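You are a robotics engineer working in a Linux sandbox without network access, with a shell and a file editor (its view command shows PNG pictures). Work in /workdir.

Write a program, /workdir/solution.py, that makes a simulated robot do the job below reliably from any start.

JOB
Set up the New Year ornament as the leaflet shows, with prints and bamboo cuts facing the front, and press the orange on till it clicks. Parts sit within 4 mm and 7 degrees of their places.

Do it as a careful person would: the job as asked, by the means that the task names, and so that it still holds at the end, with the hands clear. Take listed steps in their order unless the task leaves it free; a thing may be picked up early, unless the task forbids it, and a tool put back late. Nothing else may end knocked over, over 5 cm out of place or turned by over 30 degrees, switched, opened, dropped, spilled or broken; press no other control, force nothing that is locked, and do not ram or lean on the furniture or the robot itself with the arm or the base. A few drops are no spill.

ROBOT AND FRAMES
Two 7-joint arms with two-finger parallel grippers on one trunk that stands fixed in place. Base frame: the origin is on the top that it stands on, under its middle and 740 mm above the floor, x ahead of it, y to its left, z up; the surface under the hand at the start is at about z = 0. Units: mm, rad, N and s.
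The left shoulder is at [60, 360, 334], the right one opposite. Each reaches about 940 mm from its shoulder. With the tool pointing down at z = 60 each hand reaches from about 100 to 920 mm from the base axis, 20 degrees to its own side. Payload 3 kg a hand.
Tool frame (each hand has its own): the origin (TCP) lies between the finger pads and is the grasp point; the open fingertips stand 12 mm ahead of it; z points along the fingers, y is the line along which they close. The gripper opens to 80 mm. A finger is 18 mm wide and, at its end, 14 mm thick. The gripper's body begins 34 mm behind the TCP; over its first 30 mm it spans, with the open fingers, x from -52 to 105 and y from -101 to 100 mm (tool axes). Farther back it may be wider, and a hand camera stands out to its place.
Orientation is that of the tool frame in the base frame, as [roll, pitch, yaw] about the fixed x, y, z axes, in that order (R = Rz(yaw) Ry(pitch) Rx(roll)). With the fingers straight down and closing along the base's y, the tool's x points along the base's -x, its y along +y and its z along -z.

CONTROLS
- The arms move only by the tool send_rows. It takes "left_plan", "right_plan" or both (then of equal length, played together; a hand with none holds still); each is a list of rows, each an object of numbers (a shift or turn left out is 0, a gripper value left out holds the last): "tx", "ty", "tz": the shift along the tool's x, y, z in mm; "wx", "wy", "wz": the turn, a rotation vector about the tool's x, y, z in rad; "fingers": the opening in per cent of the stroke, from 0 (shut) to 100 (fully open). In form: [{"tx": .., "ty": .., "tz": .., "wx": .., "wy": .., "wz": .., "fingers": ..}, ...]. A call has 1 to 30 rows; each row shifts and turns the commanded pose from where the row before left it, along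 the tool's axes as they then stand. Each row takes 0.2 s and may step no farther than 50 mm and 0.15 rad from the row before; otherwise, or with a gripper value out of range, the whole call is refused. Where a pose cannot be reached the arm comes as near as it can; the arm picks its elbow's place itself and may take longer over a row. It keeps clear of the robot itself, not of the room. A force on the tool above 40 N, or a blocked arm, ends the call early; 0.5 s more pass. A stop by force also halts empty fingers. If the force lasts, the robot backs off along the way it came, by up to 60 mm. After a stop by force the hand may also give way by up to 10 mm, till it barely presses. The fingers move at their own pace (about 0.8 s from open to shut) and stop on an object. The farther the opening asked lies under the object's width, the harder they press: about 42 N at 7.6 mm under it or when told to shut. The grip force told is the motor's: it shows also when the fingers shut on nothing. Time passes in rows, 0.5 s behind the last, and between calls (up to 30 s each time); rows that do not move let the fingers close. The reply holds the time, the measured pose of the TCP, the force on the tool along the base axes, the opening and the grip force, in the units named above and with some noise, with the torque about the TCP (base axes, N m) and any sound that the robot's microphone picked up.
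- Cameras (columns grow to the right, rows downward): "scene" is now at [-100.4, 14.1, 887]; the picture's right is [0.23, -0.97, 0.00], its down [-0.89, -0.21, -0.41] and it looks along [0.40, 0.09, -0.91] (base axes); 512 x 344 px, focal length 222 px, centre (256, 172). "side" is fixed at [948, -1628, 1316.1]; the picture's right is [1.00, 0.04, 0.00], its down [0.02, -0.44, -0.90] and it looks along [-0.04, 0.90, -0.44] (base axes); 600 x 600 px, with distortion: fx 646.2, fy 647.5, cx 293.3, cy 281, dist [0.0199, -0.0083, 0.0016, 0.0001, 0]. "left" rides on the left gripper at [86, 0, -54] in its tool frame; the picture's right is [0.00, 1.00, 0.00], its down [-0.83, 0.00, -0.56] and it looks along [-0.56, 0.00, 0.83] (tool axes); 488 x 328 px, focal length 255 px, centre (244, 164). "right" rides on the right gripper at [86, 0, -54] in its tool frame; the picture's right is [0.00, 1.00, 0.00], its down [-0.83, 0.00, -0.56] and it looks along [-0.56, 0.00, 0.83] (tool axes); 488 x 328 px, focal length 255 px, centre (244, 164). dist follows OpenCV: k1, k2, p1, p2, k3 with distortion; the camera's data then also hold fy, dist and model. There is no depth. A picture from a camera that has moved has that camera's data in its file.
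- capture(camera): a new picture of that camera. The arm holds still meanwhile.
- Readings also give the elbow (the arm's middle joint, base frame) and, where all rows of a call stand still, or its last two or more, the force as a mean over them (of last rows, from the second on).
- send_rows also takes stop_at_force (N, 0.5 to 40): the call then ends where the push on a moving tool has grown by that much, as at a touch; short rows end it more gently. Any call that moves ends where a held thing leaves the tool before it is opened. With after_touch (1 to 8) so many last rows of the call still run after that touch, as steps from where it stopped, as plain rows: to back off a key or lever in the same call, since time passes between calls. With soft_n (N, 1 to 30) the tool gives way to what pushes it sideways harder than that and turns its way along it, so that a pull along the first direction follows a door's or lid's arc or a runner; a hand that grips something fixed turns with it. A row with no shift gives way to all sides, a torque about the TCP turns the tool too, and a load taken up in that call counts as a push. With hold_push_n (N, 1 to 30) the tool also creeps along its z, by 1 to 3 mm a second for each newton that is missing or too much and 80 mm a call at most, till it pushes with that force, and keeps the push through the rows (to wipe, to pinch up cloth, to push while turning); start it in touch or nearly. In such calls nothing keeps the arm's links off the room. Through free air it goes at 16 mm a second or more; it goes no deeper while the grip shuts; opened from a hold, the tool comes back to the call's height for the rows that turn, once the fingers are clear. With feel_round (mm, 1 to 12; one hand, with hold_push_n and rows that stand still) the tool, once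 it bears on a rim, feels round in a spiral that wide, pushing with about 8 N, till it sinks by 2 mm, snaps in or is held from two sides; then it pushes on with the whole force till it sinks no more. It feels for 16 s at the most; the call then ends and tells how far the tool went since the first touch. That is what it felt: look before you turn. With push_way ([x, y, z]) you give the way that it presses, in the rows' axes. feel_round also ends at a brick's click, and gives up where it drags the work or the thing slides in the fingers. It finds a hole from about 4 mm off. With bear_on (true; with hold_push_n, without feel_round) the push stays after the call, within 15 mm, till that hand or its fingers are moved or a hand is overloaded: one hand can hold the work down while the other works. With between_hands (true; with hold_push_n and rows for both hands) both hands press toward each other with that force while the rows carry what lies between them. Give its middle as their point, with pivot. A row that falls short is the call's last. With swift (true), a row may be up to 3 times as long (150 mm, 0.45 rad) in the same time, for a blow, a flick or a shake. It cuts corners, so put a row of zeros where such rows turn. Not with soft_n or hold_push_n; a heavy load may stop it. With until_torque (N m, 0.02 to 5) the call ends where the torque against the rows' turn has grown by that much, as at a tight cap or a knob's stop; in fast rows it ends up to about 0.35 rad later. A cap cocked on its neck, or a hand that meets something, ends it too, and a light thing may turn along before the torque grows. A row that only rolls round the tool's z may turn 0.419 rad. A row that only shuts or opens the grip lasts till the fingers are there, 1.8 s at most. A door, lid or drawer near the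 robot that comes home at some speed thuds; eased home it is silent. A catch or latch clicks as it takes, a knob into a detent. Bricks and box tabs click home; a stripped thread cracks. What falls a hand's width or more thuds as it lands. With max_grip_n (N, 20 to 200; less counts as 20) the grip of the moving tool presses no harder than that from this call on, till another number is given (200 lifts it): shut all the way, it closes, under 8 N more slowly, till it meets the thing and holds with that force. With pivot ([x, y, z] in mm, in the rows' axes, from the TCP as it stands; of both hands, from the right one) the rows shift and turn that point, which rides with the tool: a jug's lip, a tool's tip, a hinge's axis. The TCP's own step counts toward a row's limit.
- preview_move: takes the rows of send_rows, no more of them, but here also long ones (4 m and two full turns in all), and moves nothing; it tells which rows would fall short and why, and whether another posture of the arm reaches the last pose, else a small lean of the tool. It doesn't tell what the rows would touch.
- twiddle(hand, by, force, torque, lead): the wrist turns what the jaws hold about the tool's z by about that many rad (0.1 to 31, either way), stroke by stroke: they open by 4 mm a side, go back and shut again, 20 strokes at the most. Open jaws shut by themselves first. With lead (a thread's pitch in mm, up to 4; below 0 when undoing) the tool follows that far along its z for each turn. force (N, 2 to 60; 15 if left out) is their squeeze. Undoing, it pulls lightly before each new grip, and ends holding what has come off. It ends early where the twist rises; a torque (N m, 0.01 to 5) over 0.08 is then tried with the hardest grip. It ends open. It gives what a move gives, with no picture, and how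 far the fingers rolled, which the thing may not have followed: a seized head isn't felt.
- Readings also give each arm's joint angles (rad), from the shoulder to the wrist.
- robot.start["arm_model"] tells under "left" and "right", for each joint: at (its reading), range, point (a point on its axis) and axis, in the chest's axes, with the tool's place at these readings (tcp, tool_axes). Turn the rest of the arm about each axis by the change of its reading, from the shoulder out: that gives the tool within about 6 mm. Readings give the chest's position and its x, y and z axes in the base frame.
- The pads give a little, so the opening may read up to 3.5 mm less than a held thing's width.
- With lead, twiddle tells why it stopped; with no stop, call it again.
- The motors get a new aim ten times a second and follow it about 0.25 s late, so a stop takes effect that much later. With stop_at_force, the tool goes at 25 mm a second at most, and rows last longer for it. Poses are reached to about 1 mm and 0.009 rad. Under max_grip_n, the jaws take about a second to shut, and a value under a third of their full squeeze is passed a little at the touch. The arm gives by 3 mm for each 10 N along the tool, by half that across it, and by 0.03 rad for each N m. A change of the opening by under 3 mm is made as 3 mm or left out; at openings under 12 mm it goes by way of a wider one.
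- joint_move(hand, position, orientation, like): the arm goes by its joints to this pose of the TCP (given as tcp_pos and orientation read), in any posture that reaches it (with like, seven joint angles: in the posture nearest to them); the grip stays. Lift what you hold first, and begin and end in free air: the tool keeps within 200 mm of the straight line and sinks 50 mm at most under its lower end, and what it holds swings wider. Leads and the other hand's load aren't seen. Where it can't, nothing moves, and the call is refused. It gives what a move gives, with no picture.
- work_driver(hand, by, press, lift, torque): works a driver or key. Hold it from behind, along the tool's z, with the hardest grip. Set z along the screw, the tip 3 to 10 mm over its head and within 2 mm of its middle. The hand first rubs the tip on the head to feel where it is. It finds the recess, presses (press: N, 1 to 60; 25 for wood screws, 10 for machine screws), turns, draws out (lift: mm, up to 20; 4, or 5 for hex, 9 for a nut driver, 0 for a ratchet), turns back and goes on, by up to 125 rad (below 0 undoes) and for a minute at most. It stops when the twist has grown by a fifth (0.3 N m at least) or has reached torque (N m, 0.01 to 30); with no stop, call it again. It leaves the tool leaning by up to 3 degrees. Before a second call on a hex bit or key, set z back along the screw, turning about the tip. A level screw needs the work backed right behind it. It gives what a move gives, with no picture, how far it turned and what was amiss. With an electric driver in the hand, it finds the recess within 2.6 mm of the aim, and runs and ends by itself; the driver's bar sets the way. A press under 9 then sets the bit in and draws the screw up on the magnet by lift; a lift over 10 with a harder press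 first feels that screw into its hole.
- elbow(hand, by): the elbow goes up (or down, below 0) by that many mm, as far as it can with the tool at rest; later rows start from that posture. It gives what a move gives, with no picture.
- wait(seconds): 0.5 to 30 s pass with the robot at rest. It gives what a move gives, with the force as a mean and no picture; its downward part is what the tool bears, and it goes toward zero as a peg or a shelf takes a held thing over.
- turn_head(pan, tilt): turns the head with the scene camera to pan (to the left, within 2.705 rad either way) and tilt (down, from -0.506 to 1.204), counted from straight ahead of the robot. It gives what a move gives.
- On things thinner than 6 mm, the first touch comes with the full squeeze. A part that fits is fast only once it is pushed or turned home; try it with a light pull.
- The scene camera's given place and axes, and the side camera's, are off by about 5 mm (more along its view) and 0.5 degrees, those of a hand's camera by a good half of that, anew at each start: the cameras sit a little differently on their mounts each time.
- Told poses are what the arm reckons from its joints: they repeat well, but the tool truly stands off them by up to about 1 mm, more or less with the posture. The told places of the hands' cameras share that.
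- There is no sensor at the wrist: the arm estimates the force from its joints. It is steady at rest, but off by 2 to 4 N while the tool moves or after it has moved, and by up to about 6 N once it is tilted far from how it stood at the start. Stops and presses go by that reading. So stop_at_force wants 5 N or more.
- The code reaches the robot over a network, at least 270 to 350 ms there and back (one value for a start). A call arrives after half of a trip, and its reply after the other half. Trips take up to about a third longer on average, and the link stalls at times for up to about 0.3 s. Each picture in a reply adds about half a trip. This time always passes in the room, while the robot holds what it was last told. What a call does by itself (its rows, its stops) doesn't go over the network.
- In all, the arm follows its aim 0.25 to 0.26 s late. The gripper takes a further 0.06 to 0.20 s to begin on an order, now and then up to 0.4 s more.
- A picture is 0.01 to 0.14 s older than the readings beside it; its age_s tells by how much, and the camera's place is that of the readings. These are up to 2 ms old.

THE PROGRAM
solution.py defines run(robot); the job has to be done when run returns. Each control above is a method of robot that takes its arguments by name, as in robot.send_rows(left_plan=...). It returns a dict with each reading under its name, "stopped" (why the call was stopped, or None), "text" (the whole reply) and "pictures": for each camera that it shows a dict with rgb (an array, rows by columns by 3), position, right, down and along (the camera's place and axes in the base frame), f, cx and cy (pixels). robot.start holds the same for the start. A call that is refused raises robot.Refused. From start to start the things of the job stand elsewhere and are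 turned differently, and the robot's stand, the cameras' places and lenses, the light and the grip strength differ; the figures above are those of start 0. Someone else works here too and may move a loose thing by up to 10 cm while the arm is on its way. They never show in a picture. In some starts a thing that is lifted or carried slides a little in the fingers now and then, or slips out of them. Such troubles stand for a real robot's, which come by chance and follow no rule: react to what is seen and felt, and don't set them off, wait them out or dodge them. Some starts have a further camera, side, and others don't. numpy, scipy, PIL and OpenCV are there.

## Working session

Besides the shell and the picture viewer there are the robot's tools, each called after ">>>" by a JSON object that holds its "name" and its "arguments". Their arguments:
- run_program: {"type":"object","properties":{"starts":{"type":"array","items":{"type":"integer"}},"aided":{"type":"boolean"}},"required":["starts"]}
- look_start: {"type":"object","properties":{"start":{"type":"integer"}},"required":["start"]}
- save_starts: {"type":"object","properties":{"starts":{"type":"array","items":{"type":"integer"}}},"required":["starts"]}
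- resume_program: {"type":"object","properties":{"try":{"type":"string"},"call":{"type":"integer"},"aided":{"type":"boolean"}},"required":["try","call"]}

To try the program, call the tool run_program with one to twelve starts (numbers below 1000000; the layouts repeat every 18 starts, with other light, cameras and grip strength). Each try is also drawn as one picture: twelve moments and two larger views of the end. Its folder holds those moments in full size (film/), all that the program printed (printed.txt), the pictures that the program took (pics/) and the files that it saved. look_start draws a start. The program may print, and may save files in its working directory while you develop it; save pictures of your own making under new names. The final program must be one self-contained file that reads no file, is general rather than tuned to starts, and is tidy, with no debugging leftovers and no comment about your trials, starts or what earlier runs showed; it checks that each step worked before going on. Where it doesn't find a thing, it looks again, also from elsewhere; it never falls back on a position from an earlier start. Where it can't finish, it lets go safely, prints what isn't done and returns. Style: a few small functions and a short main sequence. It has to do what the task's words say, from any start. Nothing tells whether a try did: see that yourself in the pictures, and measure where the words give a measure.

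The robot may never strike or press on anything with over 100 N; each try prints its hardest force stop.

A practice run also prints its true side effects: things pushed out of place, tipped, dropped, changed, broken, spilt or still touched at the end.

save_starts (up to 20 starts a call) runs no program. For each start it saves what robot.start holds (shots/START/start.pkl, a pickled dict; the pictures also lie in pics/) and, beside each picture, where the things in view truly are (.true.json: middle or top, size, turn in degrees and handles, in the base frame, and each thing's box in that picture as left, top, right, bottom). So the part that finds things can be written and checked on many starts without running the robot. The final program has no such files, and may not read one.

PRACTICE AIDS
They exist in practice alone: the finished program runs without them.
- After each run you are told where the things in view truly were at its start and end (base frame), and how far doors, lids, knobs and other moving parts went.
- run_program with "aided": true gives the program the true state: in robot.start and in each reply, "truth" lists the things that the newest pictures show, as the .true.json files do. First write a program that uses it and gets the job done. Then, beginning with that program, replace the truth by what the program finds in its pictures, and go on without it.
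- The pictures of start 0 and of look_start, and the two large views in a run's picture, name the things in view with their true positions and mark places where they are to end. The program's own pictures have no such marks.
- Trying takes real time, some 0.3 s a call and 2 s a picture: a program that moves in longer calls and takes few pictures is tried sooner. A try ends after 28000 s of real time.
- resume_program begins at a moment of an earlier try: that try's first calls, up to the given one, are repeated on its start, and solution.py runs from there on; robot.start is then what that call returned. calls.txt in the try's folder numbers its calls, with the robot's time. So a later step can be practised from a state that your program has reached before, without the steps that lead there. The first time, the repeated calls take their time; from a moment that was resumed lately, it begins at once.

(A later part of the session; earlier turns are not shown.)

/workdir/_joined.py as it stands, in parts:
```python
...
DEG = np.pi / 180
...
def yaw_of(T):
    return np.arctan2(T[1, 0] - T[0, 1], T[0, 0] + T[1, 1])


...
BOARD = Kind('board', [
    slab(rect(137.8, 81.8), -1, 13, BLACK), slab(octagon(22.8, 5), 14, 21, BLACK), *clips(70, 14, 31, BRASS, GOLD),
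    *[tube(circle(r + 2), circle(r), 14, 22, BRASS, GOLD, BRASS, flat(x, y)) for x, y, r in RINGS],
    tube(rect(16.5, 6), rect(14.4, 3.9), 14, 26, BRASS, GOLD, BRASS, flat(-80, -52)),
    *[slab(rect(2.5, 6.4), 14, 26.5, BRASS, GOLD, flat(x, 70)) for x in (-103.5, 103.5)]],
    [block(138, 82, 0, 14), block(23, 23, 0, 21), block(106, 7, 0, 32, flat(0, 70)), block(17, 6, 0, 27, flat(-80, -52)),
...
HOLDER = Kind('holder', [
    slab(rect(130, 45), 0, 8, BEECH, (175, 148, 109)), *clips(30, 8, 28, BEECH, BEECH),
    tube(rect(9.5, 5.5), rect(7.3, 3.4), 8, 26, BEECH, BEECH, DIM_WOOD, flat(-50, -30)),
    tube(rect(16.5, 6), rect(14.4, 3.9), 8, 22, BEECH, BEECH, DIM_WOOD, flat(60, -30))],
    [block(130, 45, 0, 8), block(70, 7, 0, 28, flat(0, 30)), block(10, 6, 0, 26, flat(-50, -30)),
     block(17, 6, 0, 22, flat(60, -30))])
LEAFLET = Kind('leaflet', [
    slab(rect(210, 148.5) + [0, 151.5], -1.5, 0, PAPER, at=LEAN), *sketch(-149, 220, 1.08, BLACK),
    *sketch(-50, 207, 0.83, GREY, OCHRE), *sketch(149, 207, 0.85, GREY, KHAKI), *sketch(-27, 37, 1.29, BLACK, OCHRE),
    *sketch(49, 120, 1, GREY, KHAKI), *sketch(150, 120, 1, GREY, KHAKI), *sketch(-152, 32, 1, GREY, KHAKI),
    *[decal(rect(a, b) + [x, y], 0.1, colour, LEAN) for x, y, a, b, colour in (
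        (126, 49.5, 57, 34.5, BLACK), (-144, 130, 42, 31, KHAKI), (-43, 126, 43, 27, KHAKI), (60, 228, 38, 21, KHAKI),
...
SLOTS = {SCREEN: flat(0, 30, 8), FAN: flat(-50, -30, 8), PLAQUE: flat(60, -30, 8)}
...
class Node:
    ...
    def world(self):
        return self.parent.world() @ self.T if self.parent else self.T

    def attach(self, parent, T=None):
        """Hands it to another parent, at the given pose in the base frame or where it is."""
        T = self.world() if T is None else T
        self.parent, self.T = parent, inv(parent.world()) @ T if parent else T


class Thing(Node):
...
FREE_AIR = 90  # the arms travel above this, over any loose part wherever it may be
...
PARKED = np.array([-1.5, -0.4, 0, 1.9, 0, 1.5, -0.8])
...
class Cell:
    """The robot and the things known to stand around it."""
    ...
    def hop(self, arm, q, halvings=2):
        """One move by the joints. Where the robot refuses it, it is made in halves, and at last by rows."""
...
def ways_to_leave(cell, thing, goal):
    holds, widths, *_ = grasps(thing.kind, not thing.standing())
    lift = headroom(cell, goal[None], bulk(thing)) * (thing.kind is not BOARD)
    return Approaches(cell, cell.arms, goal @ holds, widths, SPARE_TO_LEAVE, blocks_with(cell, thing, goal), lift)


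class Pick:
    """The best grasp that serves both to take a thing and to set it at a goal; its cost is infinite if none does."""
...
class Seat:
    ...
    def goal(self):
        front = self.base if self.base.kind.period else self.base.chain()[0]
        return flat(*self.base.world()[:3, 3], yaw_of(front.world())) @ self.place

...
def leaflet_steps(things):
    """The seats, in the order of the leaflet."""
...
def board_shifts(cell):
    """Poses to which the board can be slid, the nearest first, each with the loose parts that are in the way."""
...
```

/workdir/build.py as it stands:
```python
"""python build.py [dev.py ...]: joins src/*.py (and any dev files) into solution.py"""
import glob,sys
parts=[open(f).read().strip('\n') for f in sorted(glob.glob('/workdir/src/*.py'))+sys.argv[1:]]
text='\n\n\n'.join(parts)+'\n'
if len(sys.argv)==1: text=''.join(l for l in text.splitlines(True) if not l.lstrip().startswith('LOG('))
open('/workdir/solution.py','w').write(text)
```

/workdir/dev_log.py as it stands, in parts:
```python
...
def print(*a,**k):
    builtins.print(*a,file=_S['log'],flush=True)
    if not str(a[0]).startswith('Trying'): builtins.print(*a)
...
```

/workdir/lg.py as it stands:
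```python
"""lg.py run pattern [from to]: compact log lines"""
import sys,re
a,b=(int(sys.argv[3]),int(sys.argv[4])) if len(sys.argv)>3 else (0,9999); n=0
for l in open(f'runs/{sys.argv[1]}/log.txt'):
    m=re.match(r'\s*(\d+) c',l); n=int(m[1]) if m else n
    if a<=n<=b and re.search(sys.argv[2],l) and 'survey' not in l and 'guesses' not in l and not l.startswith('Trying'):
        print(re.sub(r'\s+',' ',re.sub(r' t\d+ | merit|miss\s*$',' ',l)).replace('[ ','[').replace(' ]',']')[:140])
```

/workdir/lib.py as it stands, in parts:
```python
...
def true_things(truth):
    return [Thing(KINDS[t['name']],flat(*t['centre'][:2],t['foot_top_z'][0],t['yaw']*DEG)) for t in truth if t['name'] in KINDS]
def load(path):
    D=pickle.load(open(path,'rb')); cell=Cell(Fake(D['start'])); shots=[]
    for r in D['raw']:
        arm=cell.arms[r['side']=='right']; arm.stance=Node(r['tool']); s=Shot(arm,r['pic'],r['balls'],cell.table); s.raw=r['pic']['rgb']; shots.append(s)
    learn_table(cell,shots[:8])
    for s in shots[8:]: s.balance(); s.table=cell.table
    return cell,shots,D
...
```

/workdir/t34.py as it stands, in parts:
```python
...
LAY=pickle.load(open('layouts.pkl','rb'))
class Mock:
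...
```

```bash
cd /workdir && export OMP_NUM_THREADS=1 OPENBLAS_NUM_THREADS=1; (python t34.py 7 12 14 > o1.txt 2>&1 &) ; python t34.py 0 11 5 > o2.txt 2>&1; sleep 45; cat o1.txt o2.txt; python build.py dev_log.py && rm -rf old/src_033 && cp -r src old/src_033
```

```text
layout 7
   None shift from [166. 121.] -84 to [306. 121.] -84 force [0. 0. 0.]
Trying another view, as no clear way.
   379 moves, 63 s
layout 12
   None shift from [254. -71.] -6 to [292.11 -49.  ] -18 force [0. 0. 0.]
   bamboo aside to [360. 160.]
   403 moves, 113 s
layout 14
   barrel aside to [400. 120.]
   424 moves, 68 s
layout 0
   None shift from [237. 103.] 134 to [249.5   81.35] 109 force [0. 0. 0.]
   bamboo aside to [440. 200.]
   386 moves, 106 s
layout 11
   None shift from [240. 138.] -171 to [265. 138.] -146 force [0. 0. 0.]
   barrel aside to [600. -80.]
   396 moves, 83 s
layout 5
   barrel aside to [400. 240.]
   391 moves, 55 s
```

```bash
cd /workdir && export OMP_NUM_THREADS=1 OPENBLAS_NUM_THREADS=1; cat > t119.py <<'E'
from t34 import *
n=7
robot=Mock(pickle.load(open(f'shots/{n}/start.pkl','rb'))); cell=robot.cell=Cell(robot)
cell.things=true_things(LAY[n]); cell.floor=FREE_AIR; cell.board,cell.holder,cell.leaflet=[[x for x in cell.things if x.kind is kk][0] for kk in(BOARD,HOLDER,LEAFLET)]
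for x in cell.things:
    if x.kind in SLOTS: x.attach(cell.holder)
for a in cell.arms: cell.hop(a,PARKED)
def counts(T):
    trial = copy.copy(cell)
    trial.things = [Thing(thing.kind, T if thing is cell.board else thing.world()) for thing in cell.things]
    seats = leaflet_steps(trial.things); out=[]
    for seat in seats: seat.thing.attach(seat.base, seat.goal())
    for seat in reversed(seats):
        trial.things.remove(seat.thing); out.append(int(np.isfinite(ways_to_leave(trial, seat.thing, seat.goal()).cost).sum()))
        if out[-1]<2: return None
    return out
k=0
for T,met in board_shifts(cell):
    c=counts(T)
    if c:
        print(T[:2,3],round(yaw_of(T)/DEG),len(met),c,Pick(cell,cell.board,T).cost); k+=1
        if k>8: break
E
python t119.py
```

```text
[276. 121.] -84 0 [4, 81, 82, 2, 57, 9, 170, 132, 19, 84, 200, 36, 70] 15.13116011714126
[235.28  81.  ] -109 1 [4, 6, 58, 31, 51, 34, 150, 98, 20, 75, 194, 36, 75] 15.30741740111452
[276. 121.] -96 0 [3, 73, 77, 13, 58, 23, 156, 119, 20, 70, 188, 36, 73] 15.118601284048301
[235.28  81.  ] -96 2 [4, 12, 78, 9, 56, 17, 164, 123, 20, 88, 193, 36, 71] 15.291253933400522
[306. 121.] -84 0 [8, 87, 81, 10, 58, 19, 185, 138, 20, 90, 210, 36, 75] 15.123046001714032
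[221.    25.74] -109 1 [8, 2, 22, 47, 31, 46, 178, 137, 20, 88, 193, 36, 71] 16.750715690192273
[306. 121.] -96 0 [7, 78, 75, 24, 56, 28, 172, 129, 20, 78, 211, 36, 78] 15.143947065683616
[221.    25.74] -84 2 [5, 16, 56, 2, 45, 8, 181, 149, 20, 91, 178, 36, 73] 16.722359313172483
[261.26  66.  ] -84 2 [7, 81, 81, 6, 57, 11, 193, 153, 20, 91, 220, 36, 74] 15.258792619544861
```

>>> {"name": "run_program", "arguments": {"starts": [123,124,125,126,127,128,129,130,131,132,133,134]}}

```text
start 123: the program ran to its end; ended at 1463 s after 780 calls; force stops 0; side effects: none; picture: runs/033_start123/film.png
truly, at the start (base frame, mm): lacquer board middle [320.0, 130.0, 16.0], turned -90.0 degrees; offering stand foot middle [259.0, 329.0, 22.0], turned -177.0 degrees; offering tray middle [307.0, 603.0, 15.0], turned 138.0 degrees; large mochi middle [466.0, 192.0, 17.0], turned -35.0 degrees; small mochi middle [463.0, 580.0, 15.0], turned -173.0 degrees; straw tub middle [230.0, -271.0, 17.0], turned 6.0 degrees; bamboo bundle middle [331.0, -82.0, 50.0], turned -88.0 degrees; straw tub middle [186.0, 132.0, 17.0], turned -46.0 degrees; bamboo bundle middle [397.0, -155.0, 50.0], turned -97.0 degrees; sake barrel middle [185.0, -11.0, 18.0], turned -171.0 degrees; gold screen middle [503.0, -168.0, 71.0], turned -91.0 degrees; red fan middle [444.0, -117.0, 61.0], turned -91.0 degrees; greeting plaque middle [442.0, -227.0, 41.0], turned -91.0 degrees; toy orange middle [381.0, 342.0, 12.0], turned -165.0 degrees; ornament holder middle [473.0, -167.0, 14.0], turned -91.0 degrees; leaflet middle [634.0, 353.0, 133.0], turned -86.0 degrees
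truly, at the end (base frame, mm): lacquer board middle [320.0, 130.0, 16.0], turned -90.0 degrees; offering stand foot middle [321.0, 130.0, 36.0], turned 90.0 degrees; offering tray middle [321.0, 131.0, 65.0], turned -90.0 degrees; large mochi middle [316.0, 131.0, 79.0], turned 143.0 degrees; small mochi middle [316.0, 131.0, 102.0], turned -65.0 degrees; straw tub middle [338.0, 30.0, 31.0], turned -92.0 degrees; bamboo bundle middle [338.0, 30.0, 69.0], turned -90.0 degrees; straw tub middle [338.0, 230.0, 31.0], turned -68.0 degrees; bamboo bundle middle [337.0, 230.0, 69.0], turned -90.0 degrees; sake barrel middle [270.0, 50.0, 32.0], turned -89.0 degrees; gold screen middle [390.0, 130.0, 77.0], turned -90.0 degrees; red fan middle [358.0, 130.0, 115.0], turned -90.0 degrees; greeting plaque middle [268.0, 210.0, 47.0], turned -90.0 degrees; toy orange middle [316.0, 131.0, 121.0], turned 114.0 degrees

start 124: the program ran to its end; ended at 1560 s after 803 calls; force stops 0; side effects: none; picture: runs/033_start124/film.png
truly, at the start (base frame, mm): lacquer board middle [414.0, 126.0, 16.0], turned 173.0 degrees; offering stand foot middle [282.0, 330.0, 22.0], turned -95.0 degrees; offering tray middle [207.0, 505.0, 15.0], turned 9.0 degrees; large mochi middle [391.0, 474.0, 17.0], turned -127.0 degrees; small mochi middle [155.0, 203.0, 15.0], turned 17.0 degrees; straw tub middle [261.0, -156.0, 17.0], turned 159.0 degrees; bamboo bundle middle [278.0, -7.0, 50.0], turned -66.0 degrees; straw tub middle [228.0, 186.0, 17.0], turned -143.0 degrees; bamboo bundle middle [300.0, -64.0, 50.0], turned -138.0 degrees; sake barrel middle [196.0, -37.0, 18.0], turned -100.0 degrees; gold screen middle [493.0, -176.0, 71.0], turned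 -102.0 degrees; red fan middle [445.0, -114.0, 61.0], turned -102.0 degrees; leaflet middle [695.0, 370.0, 133.0], turned -83.0 degrees; ornament holder middle [464.0, -170.0, 14.0], turned -102.0 degrees
truly, at the end (base frame, mm): lacquer board middle [414.0, 126.0, 16.0], turned 173.0 degrees; offering stand foot middle [414.0, 125.0, 36.0], turned -97.0 degrees; offering tray middle [414.0, 125.0, 65.0], turned 173.0 degrees; large mochi middle [415.0, 129.0, 79.0], turned -113.0 degrees; small mochi middle [415.0, 129.0, 102.0], turned 102.0 degrees; straw tub middle [313.0, 120.0, 31.0], turned -109.0 degrees; bamboo bundle middle [512.0, 96.0, 69.0], turned 170.0 degrees; straw tub middle [512.0, 96.0, 31.0], turned -67.0 degrees; bamboo bundle middle [314.0, 120.0, 69.0], turned 172.0 degrees; sake barrel middle [341.0, 184.0, 32.0], turned 174.0 degrees; gold screen middle [405.0, 57.0, 77.0], turned 173.0 degrees; red fan middle [409.0, 87.0, 115.0], turned 173.0 degrees; greeting plaque middle [500.0, 168.0, 47.0], turned 173.0 degrees; toy orange middle [415.0, 129.0, 121.0], turned -14.0 degrees

start 125: the program ran to its end; ended at 1407 s after 725 calls; force stops 0; side effects: none; picture: runs/033_start125/film.png
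truly, at the start (base frame, mm): lacquer board middle [353.0, 12.0, 16.0], turned -94.0 degrees; offering stand foot middle [540.0, -51.0, 22.0], turned -125.0 degrees; offering tray middle [501.0, 324.0, 15.0], turned 105.0 degrees; large mochi middle [139.0, 168.0, 17.0], turned -64.0 degrees; small mochi middle [521.0, 53.0, 15.0], turned -51.0 degrees; straw tub middle [273.0, -323.0, 17.0], turned -2.0 degrees; bamboo bundle middle [244.0, -257.0, 50.0], turned -41.0 degrees; straw tub middle [231.0, -416.0, 17.0], turned 146.0 degrees; bamboo bundle middle [414.0, -345.0, 50.0], turned -103.0 degrees; sake barrel middle [151.0, 24.0, 18.0], turned 114.0 degrees; gold screen middle [565.0, -241.0, 71.0], turned -80.0 degrees; red fan middle [497.0, -202.0, 61.0], turned -80.0 degrees; greeting plaque middle [516.0, -310.0, 41.0], turned -80.0 degrees; toy orange middle [371.0, 318.0, 12.0], turned -45.0 degrees; leaflet middle [710.0, 145.0, 133.0], turned -93.0 degrees; ornament holder middle [535.0, -246.0, 14.0], turned -80.0 degrees
truly, at the end (base frame, mm): lacquer board middle [353.0, 12.0, 16.0], turned -94.0 degrees; offering stand foot middle [353.0, 13.0, 36.0], turned 176.0 degrees; offering tray middle [353.0, 13.0, 65.0], turned -94.0 degrees; large mochi middle [349.0, 13.0, 79.0], turned -108.0 degrees; small mochi middle [350.0, 13.0, 102.0], turned 133.0 degrees; straw tub middle [363.0, -89.0, 31.0], turned -111.0 degrees; bamboo bundle middle [364.0, -89.0, 69.0], turned -93.0 degrees; straw tub middle [378.0, 111.0, 31.0], turned -84.0 degrees; bamboo bundle middle [377.0, 111.0, 69.0], turned -94.0 degrees; sake barrel middle [297.0, -64.0, 32.0], turned -94.0 degrees; gold screen middle [426.0, 7.0, 77.0], turned -94.0 degrees; red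 fan middle [391.0, 10.0, 115.0], turned -95.0 degrees; greeting plaque middle [307.0, 95.0, 47.0], turned -94.0 degrees; toy orange middle [350.0, 13.0, 121.0], turned -99.0 degrees

start 126: the program ran to its end; ended at 1639 s after 865 calls; force stops 0; side effects: none; picture: runs/033_start126/film.png
truly, at the start (base frame, mm): lacquer board middle [237.0, 103.0, 16.0], turned 134.0 degrees; offering stand foot middle [373.0, 465.0, 22.0], turned -117.0 degrees; offering tray middle [219.0, 346.0, 15.0], turned 119.0 degrees; large mochi middle [464.0, 295.0, 17.0], turned -24.0 degrees; small mochi middle [248.0, 544.0, 15.0], turned -31.0 degrees; straw tub middle [586.0, -82.0, 17.0], turned -31.0 degrees; bamboo bundle middle [274.0, -147.0, 50.0], turned -79.0 degrees; straw tub middle [298.0, -339.0, 17.0], turned -119.0 degrees; bamboo bundle middle [233.0, -220.0, 50.0], turned -162.0 degrees; sake barrel middle [577.0, -203.0, 18.0], turned 145.0 degrees; gold screen middle [486.0, -228.0, 71.0], turned -87.0 degrees; red fan middle [423.0, -181.0, 61.0], turned -87.0 degrees; greeting plaque middle [429.0, -291.0, 41.0], turned -87.0 degrees; toy orange middle [440.0, 376.0, 12.0], turned -154.0 degrees; leaflet middle [677.0, 205.0, 133.0], turned -102.0 degrees; ornament holder middle [456.0, -230.0, 14.0], turned -87.0 degrees
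truly, at the end (base frame, mm): lacquer board middle [251.0, 83.0, 16.0], turned 110.0 degrees; offering stand foot middle [251.0, 83.0, 36.0], turned 20.0 degrees; offering tray middle [251.0, 82.0, 65.0], turned 110.0 degrees; large mochi middle [256.0, 84.0, 79.0], turned 64.0 degrees; small mochi middle [256.0, 85.0, 102.0], turned -93.0 degrees; straw tub middle [268.0, -18.0, 31.0], turned -5.0 degrees; bamboo bundle middle [269.0, -19.0, 69.0], turned 110.0 degrees; straw tub middle [201.0, 171.0, 31.0], turned -41.0 degrees; bamboo bundle middle [201.0, 171.0, 69.0], turned 108.0 degrees; sake barrel middle [272.0, 175.0, 32.0], turned 109.0 degrees; gold screen middle [186.0, 59.0, 77.0], turned 110.0 degrees; red fan middle [215.0, 69.0, 115.0], turned 110.0 degrees; greeting plaque middle [327.0, 24.0, 47.0], turned 110.0 degrees; toy orange middle [256.0, 85.0, 121.0], turned -13.0 degrees

start 127: the program ran to its end; ended at 1651 s after 829 calls; force stops 1, the hardest at 40 N; side effects: none; picture: runs/033_start127/film.png
truly, at the start (base frame, mm): lacquer board middle [345.0, 164.0, 16.0], turned -99.0 degrees; offering stand foot middle [505.0, 140.0, 22.0], turned -22.0 degrees; offering tray middle [225.0, 422.0, 15.0], turned 59.0 degrees; large mochi middle [559.0, 248.0, 17.0], turned 92.0 degrees; small mochi middle [474.0, 515.0, 15.0], turned 101.0 degrees; straw tub middle [166.0, 18.0, 17.0], turned -146.0 degrees; bamboo bundle middle [294.0, -84.0, 50.0], turned -80.0 degrees; straw tub middle [187.0, -103.0, 17.0], turned -59.0 degrees; bamboo bundle middle [368.0, -160.0, 50.0], turned -124.0 degrees; sake barrel middle [251.0, -38.0, 18.0], turned 94.0 degrees; gold screen middle [559.0, -174.0, 71.0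], turned -75.0 degrees; red fan middle [488.0, -142.0, 61.0], turned -75.0 degrees; greeting plaque middle [517.0, -248.0, 41.0], turned -75.0 degrees; toy orange middle [412.0, 354.0, 12.0], turned -52.0 degrees; leaflet middle [718.0, 320.0, 133.0], turned -89.0 degrees; ornament holder middle [530.0, -182.0, 14.0], turned -75.0 degrees
truly, at the end (base frame, mm): lacquer board middle [345.0, 164.0, 16.0], turned -99.0 degrees; offering stand foot middle [345.0, 164.0, 36.0], turned -9.0 degrees; offering tray middle [345.0, 165.0, 65.0], turned -99.0 degrees; large mochi middle [340.0, 166.0, 79.0], turned 96.0 degrees; small mochi middle [341.0, 167.0, 102.0], turned -15.0 degrees; straw tub middle [378.0, 260.0, 31.0], turned -106.0 degrees; bamboo bundle middle [379.0, 260.0, 69.0], turned -100.0 degrees; straw tub middle [347.0, 62.0, 31.0], turned -144.0 degrees; bamboo bundle middle [346.0, 62.0, 69.0], turned -100.0 degrees; sake barrel middle [283.0, 93.0, 32.0], turned -97.0 degrees; gold screen middle [414.0, 152.0, 77.0], turned -99.0 degrees; red fan middle [382.0, 159.0, 115.0], turned -99.0 degrees; greeting plaque middle [307.0, 251.0, 47.0], turned -99.0 degrees; toy orange middle [341.0, 167.0, 121.0], turned -146.0 degrees

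start 128: the program ran to its end; ended at 1707 s after 814 calls; force stops 0; side effects: none; picture: runs/033_start128/film.png
truly, at the start (base frame, mm): lacquer board middle [421.0, -51.0, 16.0], turned -84.0 degrees; offering stand foot middle [236.0, -64.0, 22.0], turned -5.0 degrees; offering tray middle [116.0, 150.0, 15.0], turned -7.0 degrees; large mochi middle [452.0, 185.0, 17.0], turned -74.0 degrees; small mochi middle [381.0, 338.0, 15.0], turned -171.0 degrees; straw tub middle [136.0, -43.0, 17.0], turned -42.0 degrees; bamboo bundle middle [252.0, -367.0, 50.0], turned -58.0 degrees; straw tub middle [346.0, -317.0, 17.0], turned -119.0 degrees; bamboo bundle middle [350.0, -401.0, 50.0], turned -155.0 degrees; sake barrel middle [215.0, -213.0, 18.0], turned 167.0 degrees; gold screen middle [506.0, -455.0, 71.0], turned -76.0 degrees; red fan middle [436.0, -421.0, 61.0], turned -76.0 degrees; greeting plaque middle [462.0, -528.0, 41.0], turned -76.0 degrees; toy orange middle [297.0, 148.0, 12.0], turned 141.0 degrees; leaflet middle [675.0, -51.0, 133.0], turned -103.0 degrees; ornament holder middle [477.0, -462.0, 14.0], turned -76.0 degrees
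truly, at the end (base frame, mm): lacquer board middle [421.0, -51.0, 16.0], turned -84.0 degrees; offering stand foot middle [421.0, -52.0, 36.0], turned 5.0 degrees; offering tray middle [422.0, -51.0, 65.0], turned -84.0 degrees; large mochi middle [416.0, -52.0, 79.0], turned -139.0 degrees; small mochi middle [417.0, -52.0, 102.0], turned -14.0 degrees; straw tub middle [429.0, 50.0, 31.0], turned 97.0 degrees; bamboo bundle middle [202.0, -298.0, 11.0], turned 23.0 degrees; straw tub middle [449.0, -149.0, 31.0], turned 87.0 degrees; bamboo bundle middle [429.0, 50.0, 69.0], turned -85.0 degrees; sake barrel middle [215.0, -213.0, 18.0], turned 167.0 degrees; gold screen middle [491.0, -44.0, 77.0], turned -84.0 degrees; red fan middle [460.0, -48.0, 115.0], turned -85.0 degrees; greeting plaque middle [462.0, -527.0, 41.0], turned -76.0 degrees; toy orange middle [417.0, -52.0, 121.0], turned -24.0 degrees
Not done, as the left hand fell short: bamboo, barrel, plaque

start 129: the program ran to its end; ended at 1372 s after 725 calls; force stops 0; side effects: none; picture: runs/033_start129/film.png
truly, at the start (base frame, mm): lacquer board middle [419.0, 36.0, 16.0], turned 2.0 degrees; offering stand foot middle [341.0, 309.0, 22.0], turned 145.0 degrees; offering tray middle [328.0, 468.0, 15.0], turned -136.0 degrees; large mochi middle [307.0, 188.0, 17.0], turned 45.0 degrees; small mochi middle [110.0, 137.0, 15.0], turned 126.0 degrees; straw tub middle [237.0, -293.0, 17.0], turned 50.0 degrees; bamboo bundle middle [310.0, -105.0, 50.0], turned -63.0 degrees; straw tub middle [187.0, 113.0, 17.0], turned -147.0 degrees; bamboo bundle middle [282.0, -237.0, 50.0], turned -143.0 degrees; sake barrel middle [352.0, -226.0, 18.0], turned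 109.0 degrees; gold screen middle [533.0, -197.0, 71.0], turned -73.0 degrees; red fan middle [461.0, -167.0, 61.0], turned -73.0 degrees; greeting plaque middle [493.0, -272.0, 41.0], turned -73.0 degrees; toy orange middle [438.0, 492.0, 12.0], turned -165.0 degrees; leaflet middle [701.0, 180.0, 133.0], turned -97.0 degrees; ornament holder middle [504.0, -206.0, 14.0], turned -73.0 degrees
truly, at the end (base frame, mm): lacquer board middle [399.0, 48.0, 16.0], turned 2.0 degrees; offering stand foot middle [398.0, 48.0, 36.0], turned 92.0 degrees; offering tray middle [398.0, 48.0, 65.0], turned 2.0 degrees; large mochi middle [398.0, 44.0, 79.0], turned 135.0 degrees; small mochi middle [398.0, 44.0, 102.0], turned 42.0 degrees; straw tub middle [498.0, 69.0, 31.0], turned 7.0 degrees; bamboo bundle middle [498.0, 68.0, 69.0], turned 0.0 degrees; straw tub middle [299.0, 62.0, 31.0], turned 46.0 degrees; bamboo bundle middle [299.0, 62.0, 69.0], turned 2.0 degrees; sake barrel middle [480.0, 0.0, 32.0], turned 2.0 degrees; gold screen middle [396.0, 118.0, 77.0], turned 2.0 degrees; red fan middle [397.0, 87.0, 115.0], turned 2.0 degrees; greeting plaque middle [320.0, -6.0, 47.0], turned 2.0 degrees; toy orange middle [398.0, 44.0, 121.0], turned 114.0 degrees

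start 130: the program ran to its end; ended at 1657 s after 842 calls; force stops 0; side effects: none; picture: runs/033_start130/film.png
truly, at the start (base frame, mm): lacquer board middle [353.0, 9.0, 16.0], turned -87.0 degrees; offering stand foot middle [507.0, 78.0, 22.0], turned -170.0 degrees; offering tray middle [195.0, 221.0, 15.0], turned 91.0 degrees; large mochi middle [373.0, 398.0, 17.0], turned 150.0 degrees; small mochi middle [192.0, 66.0, 15.0], turned -141.0 degrees; straw tub middle [164.0, -22.0, 17.0], turned -158.0 degrees; bamboo bundle middle [330.0, -242.0, 50.0], turned -43.0 degrees; straw tub middle [233.0, -364.0, 17.0], turned 155.0 degrees; bamboo bundle middle [446.0, -254.0, 50.0], turned -94.0 degrees; sake barrel middle [392.0, -361.0, 18.0], turned -64.0 degrees; gold screen middle [579.0, -316.0, 71.0], turned -78.0 degrees; red fan middle [510.0, -280.0, 61.0], turned -78.0 degrees; greeting plaque middle [533.0, -387.0, 41.0], turned -78.0 degrees; toy orange middle [445.0, 335.0, 12.0], turned -91.0 degrees; leaflet middle [672.0, 174.0, 133.0], turned -87.0 degrees; ornament holder middle [550.0, -322.0, 14.0], turned -78.0 degrees
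truly, at the end (base frame, mm): lacquer board middle [353.0, 9.0, 16.0], turned -87.0 degrees; offering stand foot middle [353.0, 9.0, 36.0], turned -87.0 degrees; offering tray middle [352.0, 8.0, 65.0], turned -87.0 degrees; large mochi middle [348.0, 8.0, 79.0], turned 72.0 degrees; small mochi middle [349.0, 8.0, 102.0], turned 74.0 degrees; straw tub middle [366.0, 109.0, 31.0], turned 170.0 degrees; bamboo bundle middle [366.0, 109.0, 69.0], turned -88.0 degrees; straw tub middle [376.0, -90.0, 31.0], turned -3.0 degrees; bamboo bundle middle [376.0, -90.0, 69.0], turned -88.0 degrees; sake barrel middle [307.0, -74.0, 32.0], turned -83.0 degrees; gold screen middle [426.0, 12.0, 77.0], turned -87.0 degrees; red fan middle [390.0, 11.0, 115.0], turned -87.0 degrees; greeting plaque middle [296.0, 86.0, 47.0], turned -87.0 degrees; toy orange middle [349.0, 8.0, 121.0], turned 95.0 degrees

start 131: the program ran to its end; ended at 1552 s after 796 calls; force stops 0; side effects: none; picture: runs/033_start131/film.png
truly, at the start (base frame, mm): lacquer board middle [324.0, -8.0, 16.0], turned -176.0 degrees; offering stand foot middle [169.0, 168.0, 22.0], turned 64.0 degrees; offering tray middle [470.0, 459.0, 15.0], turned -174.0 degrees; large mochi middle [260.0, 241.0, 17.0], turned -11.0 degrees; gold screen middle [479.0, -311.0, 71.0], turned -101.0 degrees; red fan middle [429.0, -251.0, 61.0], turned -101.0 degrees; greeting plaque middle [409.0, -359.0, 41.0], turned -101.0 degrees; leaflet middle [627.0, 110.0, 133.0], turned -93.0 degrees; ornament holder middle [450.0, -306.0, 14.0], turned -101.0 degrees; curry bread middle [1020.0, 170.0, 33.0]
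truly, at the end (base frame, mm): lacquer board middle [324.0, -8.0, 16.0], turned -176.0 degrees; offering tray middle [323.0, -9.0, 65.0], turned -175.0 degrees; large mochi middle [323.0, -5.0, 79.0], turned 39.0 degrees; small mochi middle [322.0, -5.0, 102.0], turned -157.0 degrees; straw tub middle [426.0, -18.0, 31.0], turned 33.0 degrees; bamboo bundle middle [426.0, -19.0, 69.0], turned -175.0 degrees; sake barrel middle [241.0, 37.0, 32.0], turned -177.0 degrees; gold screen middle [330.0, -81.0, 77.0], turned -176.0 degrees; red fan middle [327.0, -46.0, 115.0], turned -176.0 degrees; greeting plaque middle [400.0, 49.0, 47.0], turned -176.0 degrees; toy orange middle [322.0, -5.0, 121.0], turned -103.0 degrees

start 132: the program ran to its end; ended at 1405 s after 743 calls; force stops 0; side effects: none; picture: runs/033_start132/film.png
truly, at the start (base frame, mm): lacquer board middle [377.0, 174.0, 16.0], turned -86.0 degrees; offering stand foot middle [506.0, 522.0, 22.0], turned -122.0 degrees; offering tray middle [331.0, 576.0, 15.0], turned 15.0 degrees; large mochi middle [532.0, 59.0, 17.0], turned -12.0 degrees; small mochi middle [441.0, 656.0, 15.0], turned -106.0 degrees; straw tub middle [150.0, 169.0, 17.0], turned 74.0 degrees; bamboo bundle middle [279.0, -7.0, 50.0], turned -77.0 degrees; straw tub middle [214.0, 248.0, 17.0], turned 172.0 degrees; bamboo bundle middle [274.0, -56.0, 50.0], turned -151.0 degrees; sake barrel middle [539.0, -136.0, 18.0], turned 100.0 degrees; gold screen middle [469.0, -139.0, 71.0], turned -92.0 degrees; red fan middle [411.0, -86.0, 61.0], turned -92.0 degrees; greeting plaque middle [406.0, -196.0, 41.0], turned -92.0 degrees; toy orange middle [517.0, 339.0, 12.0], turned 47.0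 degrees; leaflet middle [711.0, 379.0, 133.0], turned -92.0 degrees; ornament holder middle [439.0, -138.0, 14.0], turned -92.0 degrees
truly, at the end (base frame, mm): lacquer board middle [377.0, 174.0, 16.0], turned -86.0 degrees; offering stand foot middle [378.0, 174.0, 36.0], turned -176.0 degrees; offering tray middle [379.0, 174.0, 65.0], turned -86.0 degrees; large mochi middle [374.0, 173.0, 79.0], turned 10.0 degrees; small mochi middle [375.0, 173.0, 102.0], turned -3.0 degrees; straw tub middle [402.0, 76.0, 31.0], turned -18.0 degrees; bamboo bundle middle [389.0, 276.0, 69.0], turned -87.0 degrees; straw tub middle [389.0, 276.0, 31.0], turned 17.0 degrees; bamboo bundle middle [402.0, 77.0, 69.0], turned -86.0 degrees; sake barrel middle [333.0, 90.0, 32.0], turned -86.0 degrees; gold screen middle [447.0, 178.0, 77.0], turned -86.0 degrees; red fan middle [417.0, 177.0, 115.0], turned -86.0 degrees; greeting plaque middle [320.0, 251.0, 47.0], turned -86.0 degrees; toy orange middle [375.0, 173.0, 121.0], turned -30.0 degrees

start 133: the program ran to its end; ended at 1923 s after 978 calls; force stops 0; side effects: none; picture: runs/033_start133/film.png
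truly, at the start (base frame, mm): lacquer board middle [166.0, 121.0, 16.0], turned -84.0 degrees; offering stand foot middle [466.0, 154.0, 22.0], turned -58.0 degrees; offering tray middle [214.0, 490.0, 15.0], turned 96.0 degrees; large mochi middle [446.0, 266.0, 17.0], turned -87.0 degrees; small mochi middle [335.0, 302.0, 15.0], turned 165.0 degrees; straw tub middle [62.0, -176.0, 17.0], turned 149.0 degrees; bamboo bundle middle [231.0, -65.0, 50.0], turned -49.0 degrees; straw tub middle [151.0, -222.0, 17.0], turned 111.0 degrees; bamboo bundle middle [251.0, -254.0, 50.0], turned -151.0 degrees; sake barrel middle [316.0, -51.0, 18.0], turned -114.0 degrees; gold screen middle [457.0, -226.0, 71.0], turned -73.0 degrees; red fan middle [384.0, -196.0, 61.0], turned -73.0 degrees; toy orange middle [292.0, 385.0, 12.0], turned -166.0 degrees; leaflet middle [653.0, 215.0, 133.0], turned -94.0 degrees; ornament holder middle [428.0, -235.0, 14.0], turned -73.0 degrees
truly, at the end (base frame, mm): lacquer board middle [245.0, 82.0, 16.0], turned -96.0 degrees; offering stand foot middle [245.0, 82.0, 36.0], turned -96.0 degrees; offering tray middle [246.0, 82.0, 65.0], turned -96.0 degrees; large mochi middle [240.0, 83.0, 79.0], turned -103.0 degrees; small mochi middle [240.0, 83.0, 102.0], turned -33.0 degrees; straw tub middle [274.0, 179.0, 31.0], turned 149.0 degrees; bamboo bundle middle [274.0, 180.0, 69.0], turned -97.0 degrees; straw tub middle [252.0, -20.0, 31.0], turned -7.0 degrees; bamboo bundle middle [252.0, -20.0, 69.0], turned -97.0 degrees; sake barrel middle [187.0, 7.0, 32.0], turned -97.0 degrees; gold screen middle [315.0, 74.0, 77.0], turned -96.0 degrees; red fan middle [284.0, 78.0, 115.0], turned -96.0 degrees; greeting plaque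 middle [202.0, 166.0, 47.0], turned -96.0 degrees; toy orange middle [240.0, 83.0, 121.0], turned 132.0 degrees

start 134: the program ran to its end; ended at 1376 s after 715 calls; force stops 0; side effects: none; picture: runs/033_start134/film.png
truly, at the start (base frame, mm): lacquer board middle [306.0, 51.0, 16.0], turned -175.0 degrees; offering stand foot middle [247.0, 282.0, 22.0], turned -77.0 degrees; offering tray middle [233.0, 450.0, 15.0], turned 72.0 degrees; large mochi middle [419.0, 381.0, 17.0], turned -88.0 degrees; small mochi middle [406.0, 240.0, 15.0], turned 172.0 degrees; straw tub middle [322.0, 195.0, 17.0], turned -66.0 degrees; bamboo bundle middle [286.0, -131.0, 50.0], turned -37.0 degrees; straw tub middle [192.0, -111.0, 17.0], turned -106.0 degrees; bamboo bundle middle [337.0, -188.0, 50.0], turned -141.0 degrees; sake barrel middle [323.0, -356.0, 18.0], turned 28.0 degrees; gold screen middle [545.0, -225.0, 71.0], turned -113.0 degrees; red fan middle [510.0, -155.0, 61.0], turned -113.0 degrees; greeting plaque middle [467.0, -257.0, 41.0], turned -113.0 degrees; toy orange middle [445.0, 482.0, 12.0], turned -157.0 degrees; leaflet middle [687.0, 192.0, 133.0], turned -96.0 degrees; ornament holder middle [518.0, -213.0, 14.0], turned -113.0 degrees
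truly, at the end (base frame, mm): lacquer board middle [306.0, 51.0, 16.0], turned -175.0 degrees; offering stand foot middle [305.0, 51.0, 36.0], turned 5.0 degrees; offering tray middle [306.0, 51.0, 65.0], turned -175.0 degrees; large mochi middle [306.0, 56.0, 79.0], turned 97.0 degrees; small mochi middle [306.0, 55.0, 102.0], turned -83.0 degrees; straw tub middle [407.0, 42.0, 31.0], turned -63.0 degrees; bamboo bundle middle [207.0, 24.0, 69.0], turned -174.0 degrees; straw tub middle [208.0, 25.0, 31.0], turned 17.0 degrees; bamboo bundle middle [407.0, 42.0, 69.0], turned -175.0 degrees; sake barrel middle [222.0, 94.0, 32.0], turned -174.0 degrees; gold screen middle [312.0, -19.0, 77.0], turned -175.0 degrees; red fan middle [309.0, 13.0, 115.0], turned -175.0 degrees; greeting plaque middle [381.0, 110.0, 47.0], turned -175.0 degrees; toy orange middle [306.0, 55.0, 121.0], turned -150.0 degrees
```

```bash
cd /workdir; for r in runs/033_*; do echo == $r; grep -E "TROUBLE|aside|shift|set down|stopped|thud" $r/log.txt | grep -v "as much as was asked" | cut -c1-150 | head -24; done
```

```text
== runs/033_start123
        TROUBLE the foot is not where it was c104
== runs/033_start124
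        TROUBLE the foot is not where it was c96
 11 c136 t612 foot set down at [ 600.1 -360.     0.1] tilt 0  miss   
        TROUBLE the foot is not where it was c163
== runs/033_start125
== runs/033_start126
        shift from [237.1 103.2] 134 to [249.7  81. ] 109 force [ 2.2  1.5 -0.5] 
        TROUBLE joint_move was refused: it found no way there; nothing moved c146
        TROUBLE the small mochi is not where it was c402
        TROUBLE the right hand fell short c563
111 c662 t2069 bamboo aside to [440. 200.]  miss   
116 c679 t2104 bamboo set down at [440. 200.   0.] tilt 0  miss   
== runs/033_start127
        TROUBLE the tray is not where it was c185
        TROUBLE the small mochi is not where it was c358
    stopped: joint_move stopped (left hand): orce on  l passed its limit at 40 N (the readings are from
        TROUBLE the left arm was stopped (left hand): the force on the tool passed its limit at 40 N (the readings are from after the stop); the comma
Trying again, as the left arm was stopped (left hand): the force on the tool passed its limit at 40 N (the readings are from after the stop); the comm
== runs/033_start128
        TROUBLE the small mochi is not where it was c334
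    heard: thud
        TROUBLE the bamboo is not where it was c652
        TROUBLE the left hand fell short c680
        TROUBLE the left hand fell short c690
        TROUBLE the left hand fell short c702
        TROUBLE the left hand fell short c718
        TROUBLE the left hand fell short c737
        TROUBLE the left hand fell short c756
        TROUBLE the right hand fell short c781
        TROUBLE the left hand fell short c797
        TROUBLE the left hand fell short c808
== runs/033_start129
        shift from [417.9  36.1] 2 to [397.4  48.4] 2 force [ 0.2  0.8 -0.1] 
        TROUBLE joint_move was refused: it found no way there; nothing moved c207
== runs/033_start130
        TROUBLE the small mochi is not where it was c325
        TROUBLE the tub is not where it was c448
 84 c490 t1608 tub set down at [359.9 280.    0.1] tilt 0  miss   
== runs/033_start131
117 c634 t1950 barrel aside to [400. 240.]  miss   
122 c654 t2001 barrel set down at [400. 240.   0.] tilt 0  miss   
== runs/033_start132
        TROUBLE joint_move was refused: it found no way there; nothing moved c192
== runs/033_start133
  6 c105 t539 bamboo set down at [ 600. -160.    0.] tilt 0  miss   
 12 c138 t648 barrel set down at [400.1   0.1   0. ] tilt 0  miss   
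        shift from [165.6 121.3] -85 to [234.8  81.2] -96 force [-0.4  1.5  0.6] 
        TROUBLE the small mochi is not where it was c458
122 c717 t2269 bamboo aside to [ 600. -160.]  miss   
127 c734 t2308 bamboo set down at [ 600. -160.    0.] tilt 0  miss   
141 c818 t2478 barrel aside to [ 240. -200.]  miss   
146 c837 t2510 barrel set down at [ 240. -200.    0.] tilt 0  miss   
== runs/033_start134
```

```bash
cd /workdir && ls && wc -l src/*.py solution.py && python lg.py 033_start128 "bamboo|TROUBLE|stopped" | cut -c1-260 | tail -80
```

```text
__pycache__
_joined.py
build.py
c0.log
c1.log
calib.py
cand_scre.pkl
cand_tray.pkl
cands0.pkl
cands1.pkl
crop.py
dev_drop0.py
dev_log.py
dev_probe.py
dev_probe2.py
dev_resume.py
dev_slip.py
dev_survey.py
devlib.py
dims.py
e1.py
e2.py
e3.py
e4.py
e5.py
ed.py
kin.py
lay.py
layouts.pkl
leaf.npy
leafviews.pkl
lg.py
lib.py
m1.py
m2.py
measure.py
mkresume.py
mont.py
mounts.pkl
o1.txt
o2.txt
o3.txt
o32.txt
o60_far_foot.pkl
o60_far_smal.pkl
o60_near_foot.pkl
o60_near_smal.pkl
o63.pkl
old
ortho.py
pics
plaq.npy
plaq.pkl
pv.py
r1.py
r2.py
r3.py
r4.py
refine.py
routes
runs
shots
show.py
show2.py
solution.py
src
start0
stats.py
t1.py
t10.py
t100.py
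t101.py
t102.py
t103.py
t104.py
t105.py
t106.py
t107.py
t108.py
t11.py
t110.py
t111.py
t112.py
t113.py
t114.py
t115.py
t116.py
t117.py
t118.py
t119.py
t12.py
t13.py
t14.py
t15.py
t16.py
t17.py
t18.py
t19.py
t2.py
t20.py
t21.py
t3.py
t30.py
t31.py
t32.py
t33.py
t34.py
t35.py
t36.py
t37.py
t38.py
t39.py
t4.py
t40.py
t41.py
t42.py
t43.py
t44.py
t45.py
t46.py
t47.py
t48.py
t49.py
t5.py
t50.py
t51.py
t52.py
t53.py
t54.py
t55.py
t56.py
t57.py
t58.py
t59.py
t6.py
t60.py
t61.py
t62.py
t63.py
t64.py
t65.py
t66.py
t67.py
t68.py
t69.py
t7.py
t70.py
t71.py
t72.py
t73.py
t74.py
t75.py
t76.py
t77.py
t78.py
t79.py
t8.py
t80.py
t81.py
t82.py
t83.py
t84.py
t9.py
t90.py
t91.py
t92.py
t93.py
t94.py
t95.py
t96.py
t97.py
t98.py
t99.py
   102 src/a_base.py
   124 src/b_shape.py
   189 src/c_parts.py
   238 src/d_vision.py
   102 src/e_arm.py
   289 src/f_motion.py
   325 src/g_find.py
   155 src/h_grasp.py
   229 src/i_job.py
   219 src/j_main.py
  2056 solution.py
  4028 total
 stopped: send_rows stopped in row 8 (le d): the n the tool changed by as much as was asked; the c 
 TROUBLE the small mochi is not where it was c334 
 97 c551 bamboo study 1.28 r0.93/201 
 98 c554 bamboo study 1.31 r0.92/202 r0.93/206 
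 99 c557 bamboo study 1.34 r0.92/203 r0.93/207 r0.92/207 
100 c560 bamboo study 1.35 r0.91/205 r0.93/207 r0.92/207 r0.92/207 
101 c568 bamboo study 1.17 l0.88/210 
102 c581 bamboo take 1.04 r0.79/273 
103 c584 bamboo take 1.05 r0.81/293 
104 c587 bamboo take 0.75 r0.65/475 
105 c588 bamboo gripped right 19.2 of 19.5 pitch 50 cost 9 
106 c595 bamboo watch 1.16 r0.92/327 miss [2. 120.6 0.2 0.6] slip [-0. 0. 0. 0. 0. 0.] 
107 c603 bamboo watch 1.00 r0.92/315 l0.66/44 miss [0.1 48.9 0.3 0.8] slip [-0. 0. 0. 0. -0.1 0.] 
108 c607 bamboo watch 1.14 r0.93/318 l0.81/48 miss [0.6 33. 0.5 0.4] slip [-0.1 0. 0. 0. -0.2 0.] 
109 c609 bamboo inserted False [0.4 -0.4 0.6] 
110 c612 bamboo watch 0.98 r0.87/323 l0.78/37 miss [0.2 0.4 0.4 0.4] slip [-0.2 0. 0. 0. -0.3 0.] 
111 c618 bamboo verify 1.22 r0.95/299 l0.81/106 miss [0.9 -0.2 0.5 0.5] 
112 c628 bamboo study 1.31 r0.93/203 
113 c631 bamboo study 1.35 r0.92/203 r0.94/204 
114 c634 bamboo study 1.36 r0.92/203 r0.94/204 r0.94/204 
115 c637 bamboo study 1.38 r0.92/203 r0.94/205 r0.94/205 r0.94/205 
116 c642 bamboo take 1.04 r0.79/245 
117 c645 bamboo take 1.01 r0.76/279 
118 c648 bamboo take 0.80 r0.63/419 
119 c649 bamboo gripped right 18.5 of 19.5 pitch 50 cost 11 
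 TROUBLE the bamboo is not where it was c652 
 find bamboo 1.31 [-0.2 1. -0. 212.8 -346.7 12.1] 
 examine bamboo 1.13 [-0.2 1. -0. 212.7 -345.7 11.4] 
120 c673 bamboo found again 
121 c678 bamboo take 1.09 l0.67/298 
 TROUBLE the left hand fell short c680 
122 c688 bamboo take 1.07 l0.66/303 
 TROUBLE the left hand fell short c690 
123 c700 bamboo take 1.09 l0.66/295 
 TROUBLE the left hand fell short c702 
124 c716 bamboo take 1.08 l0.66/299 
 TROUBLE the left hand fell short c718 
125 c735 bamboo take 1.04 l0.67/313 
 TROUBLE the left hand fell short c737 
126 c754 bamboo take 1.10 l0.66/294 
 TROUBLE the left hand fell short c756 
127 c779 bamboo take 1.25 r0.79/276 
 TROUBLE the right hand fell short c781 
128 c795 bamboo take 1.09 l0.66/303 
 TROUBLE the left hand fell short c797 
129 c806 bamboo take 1.09 l0.67/302 
 TROUBLE the left hand fell short c808 
Not done, as the left hand fell short: bamboo, barrel, plaque 
```

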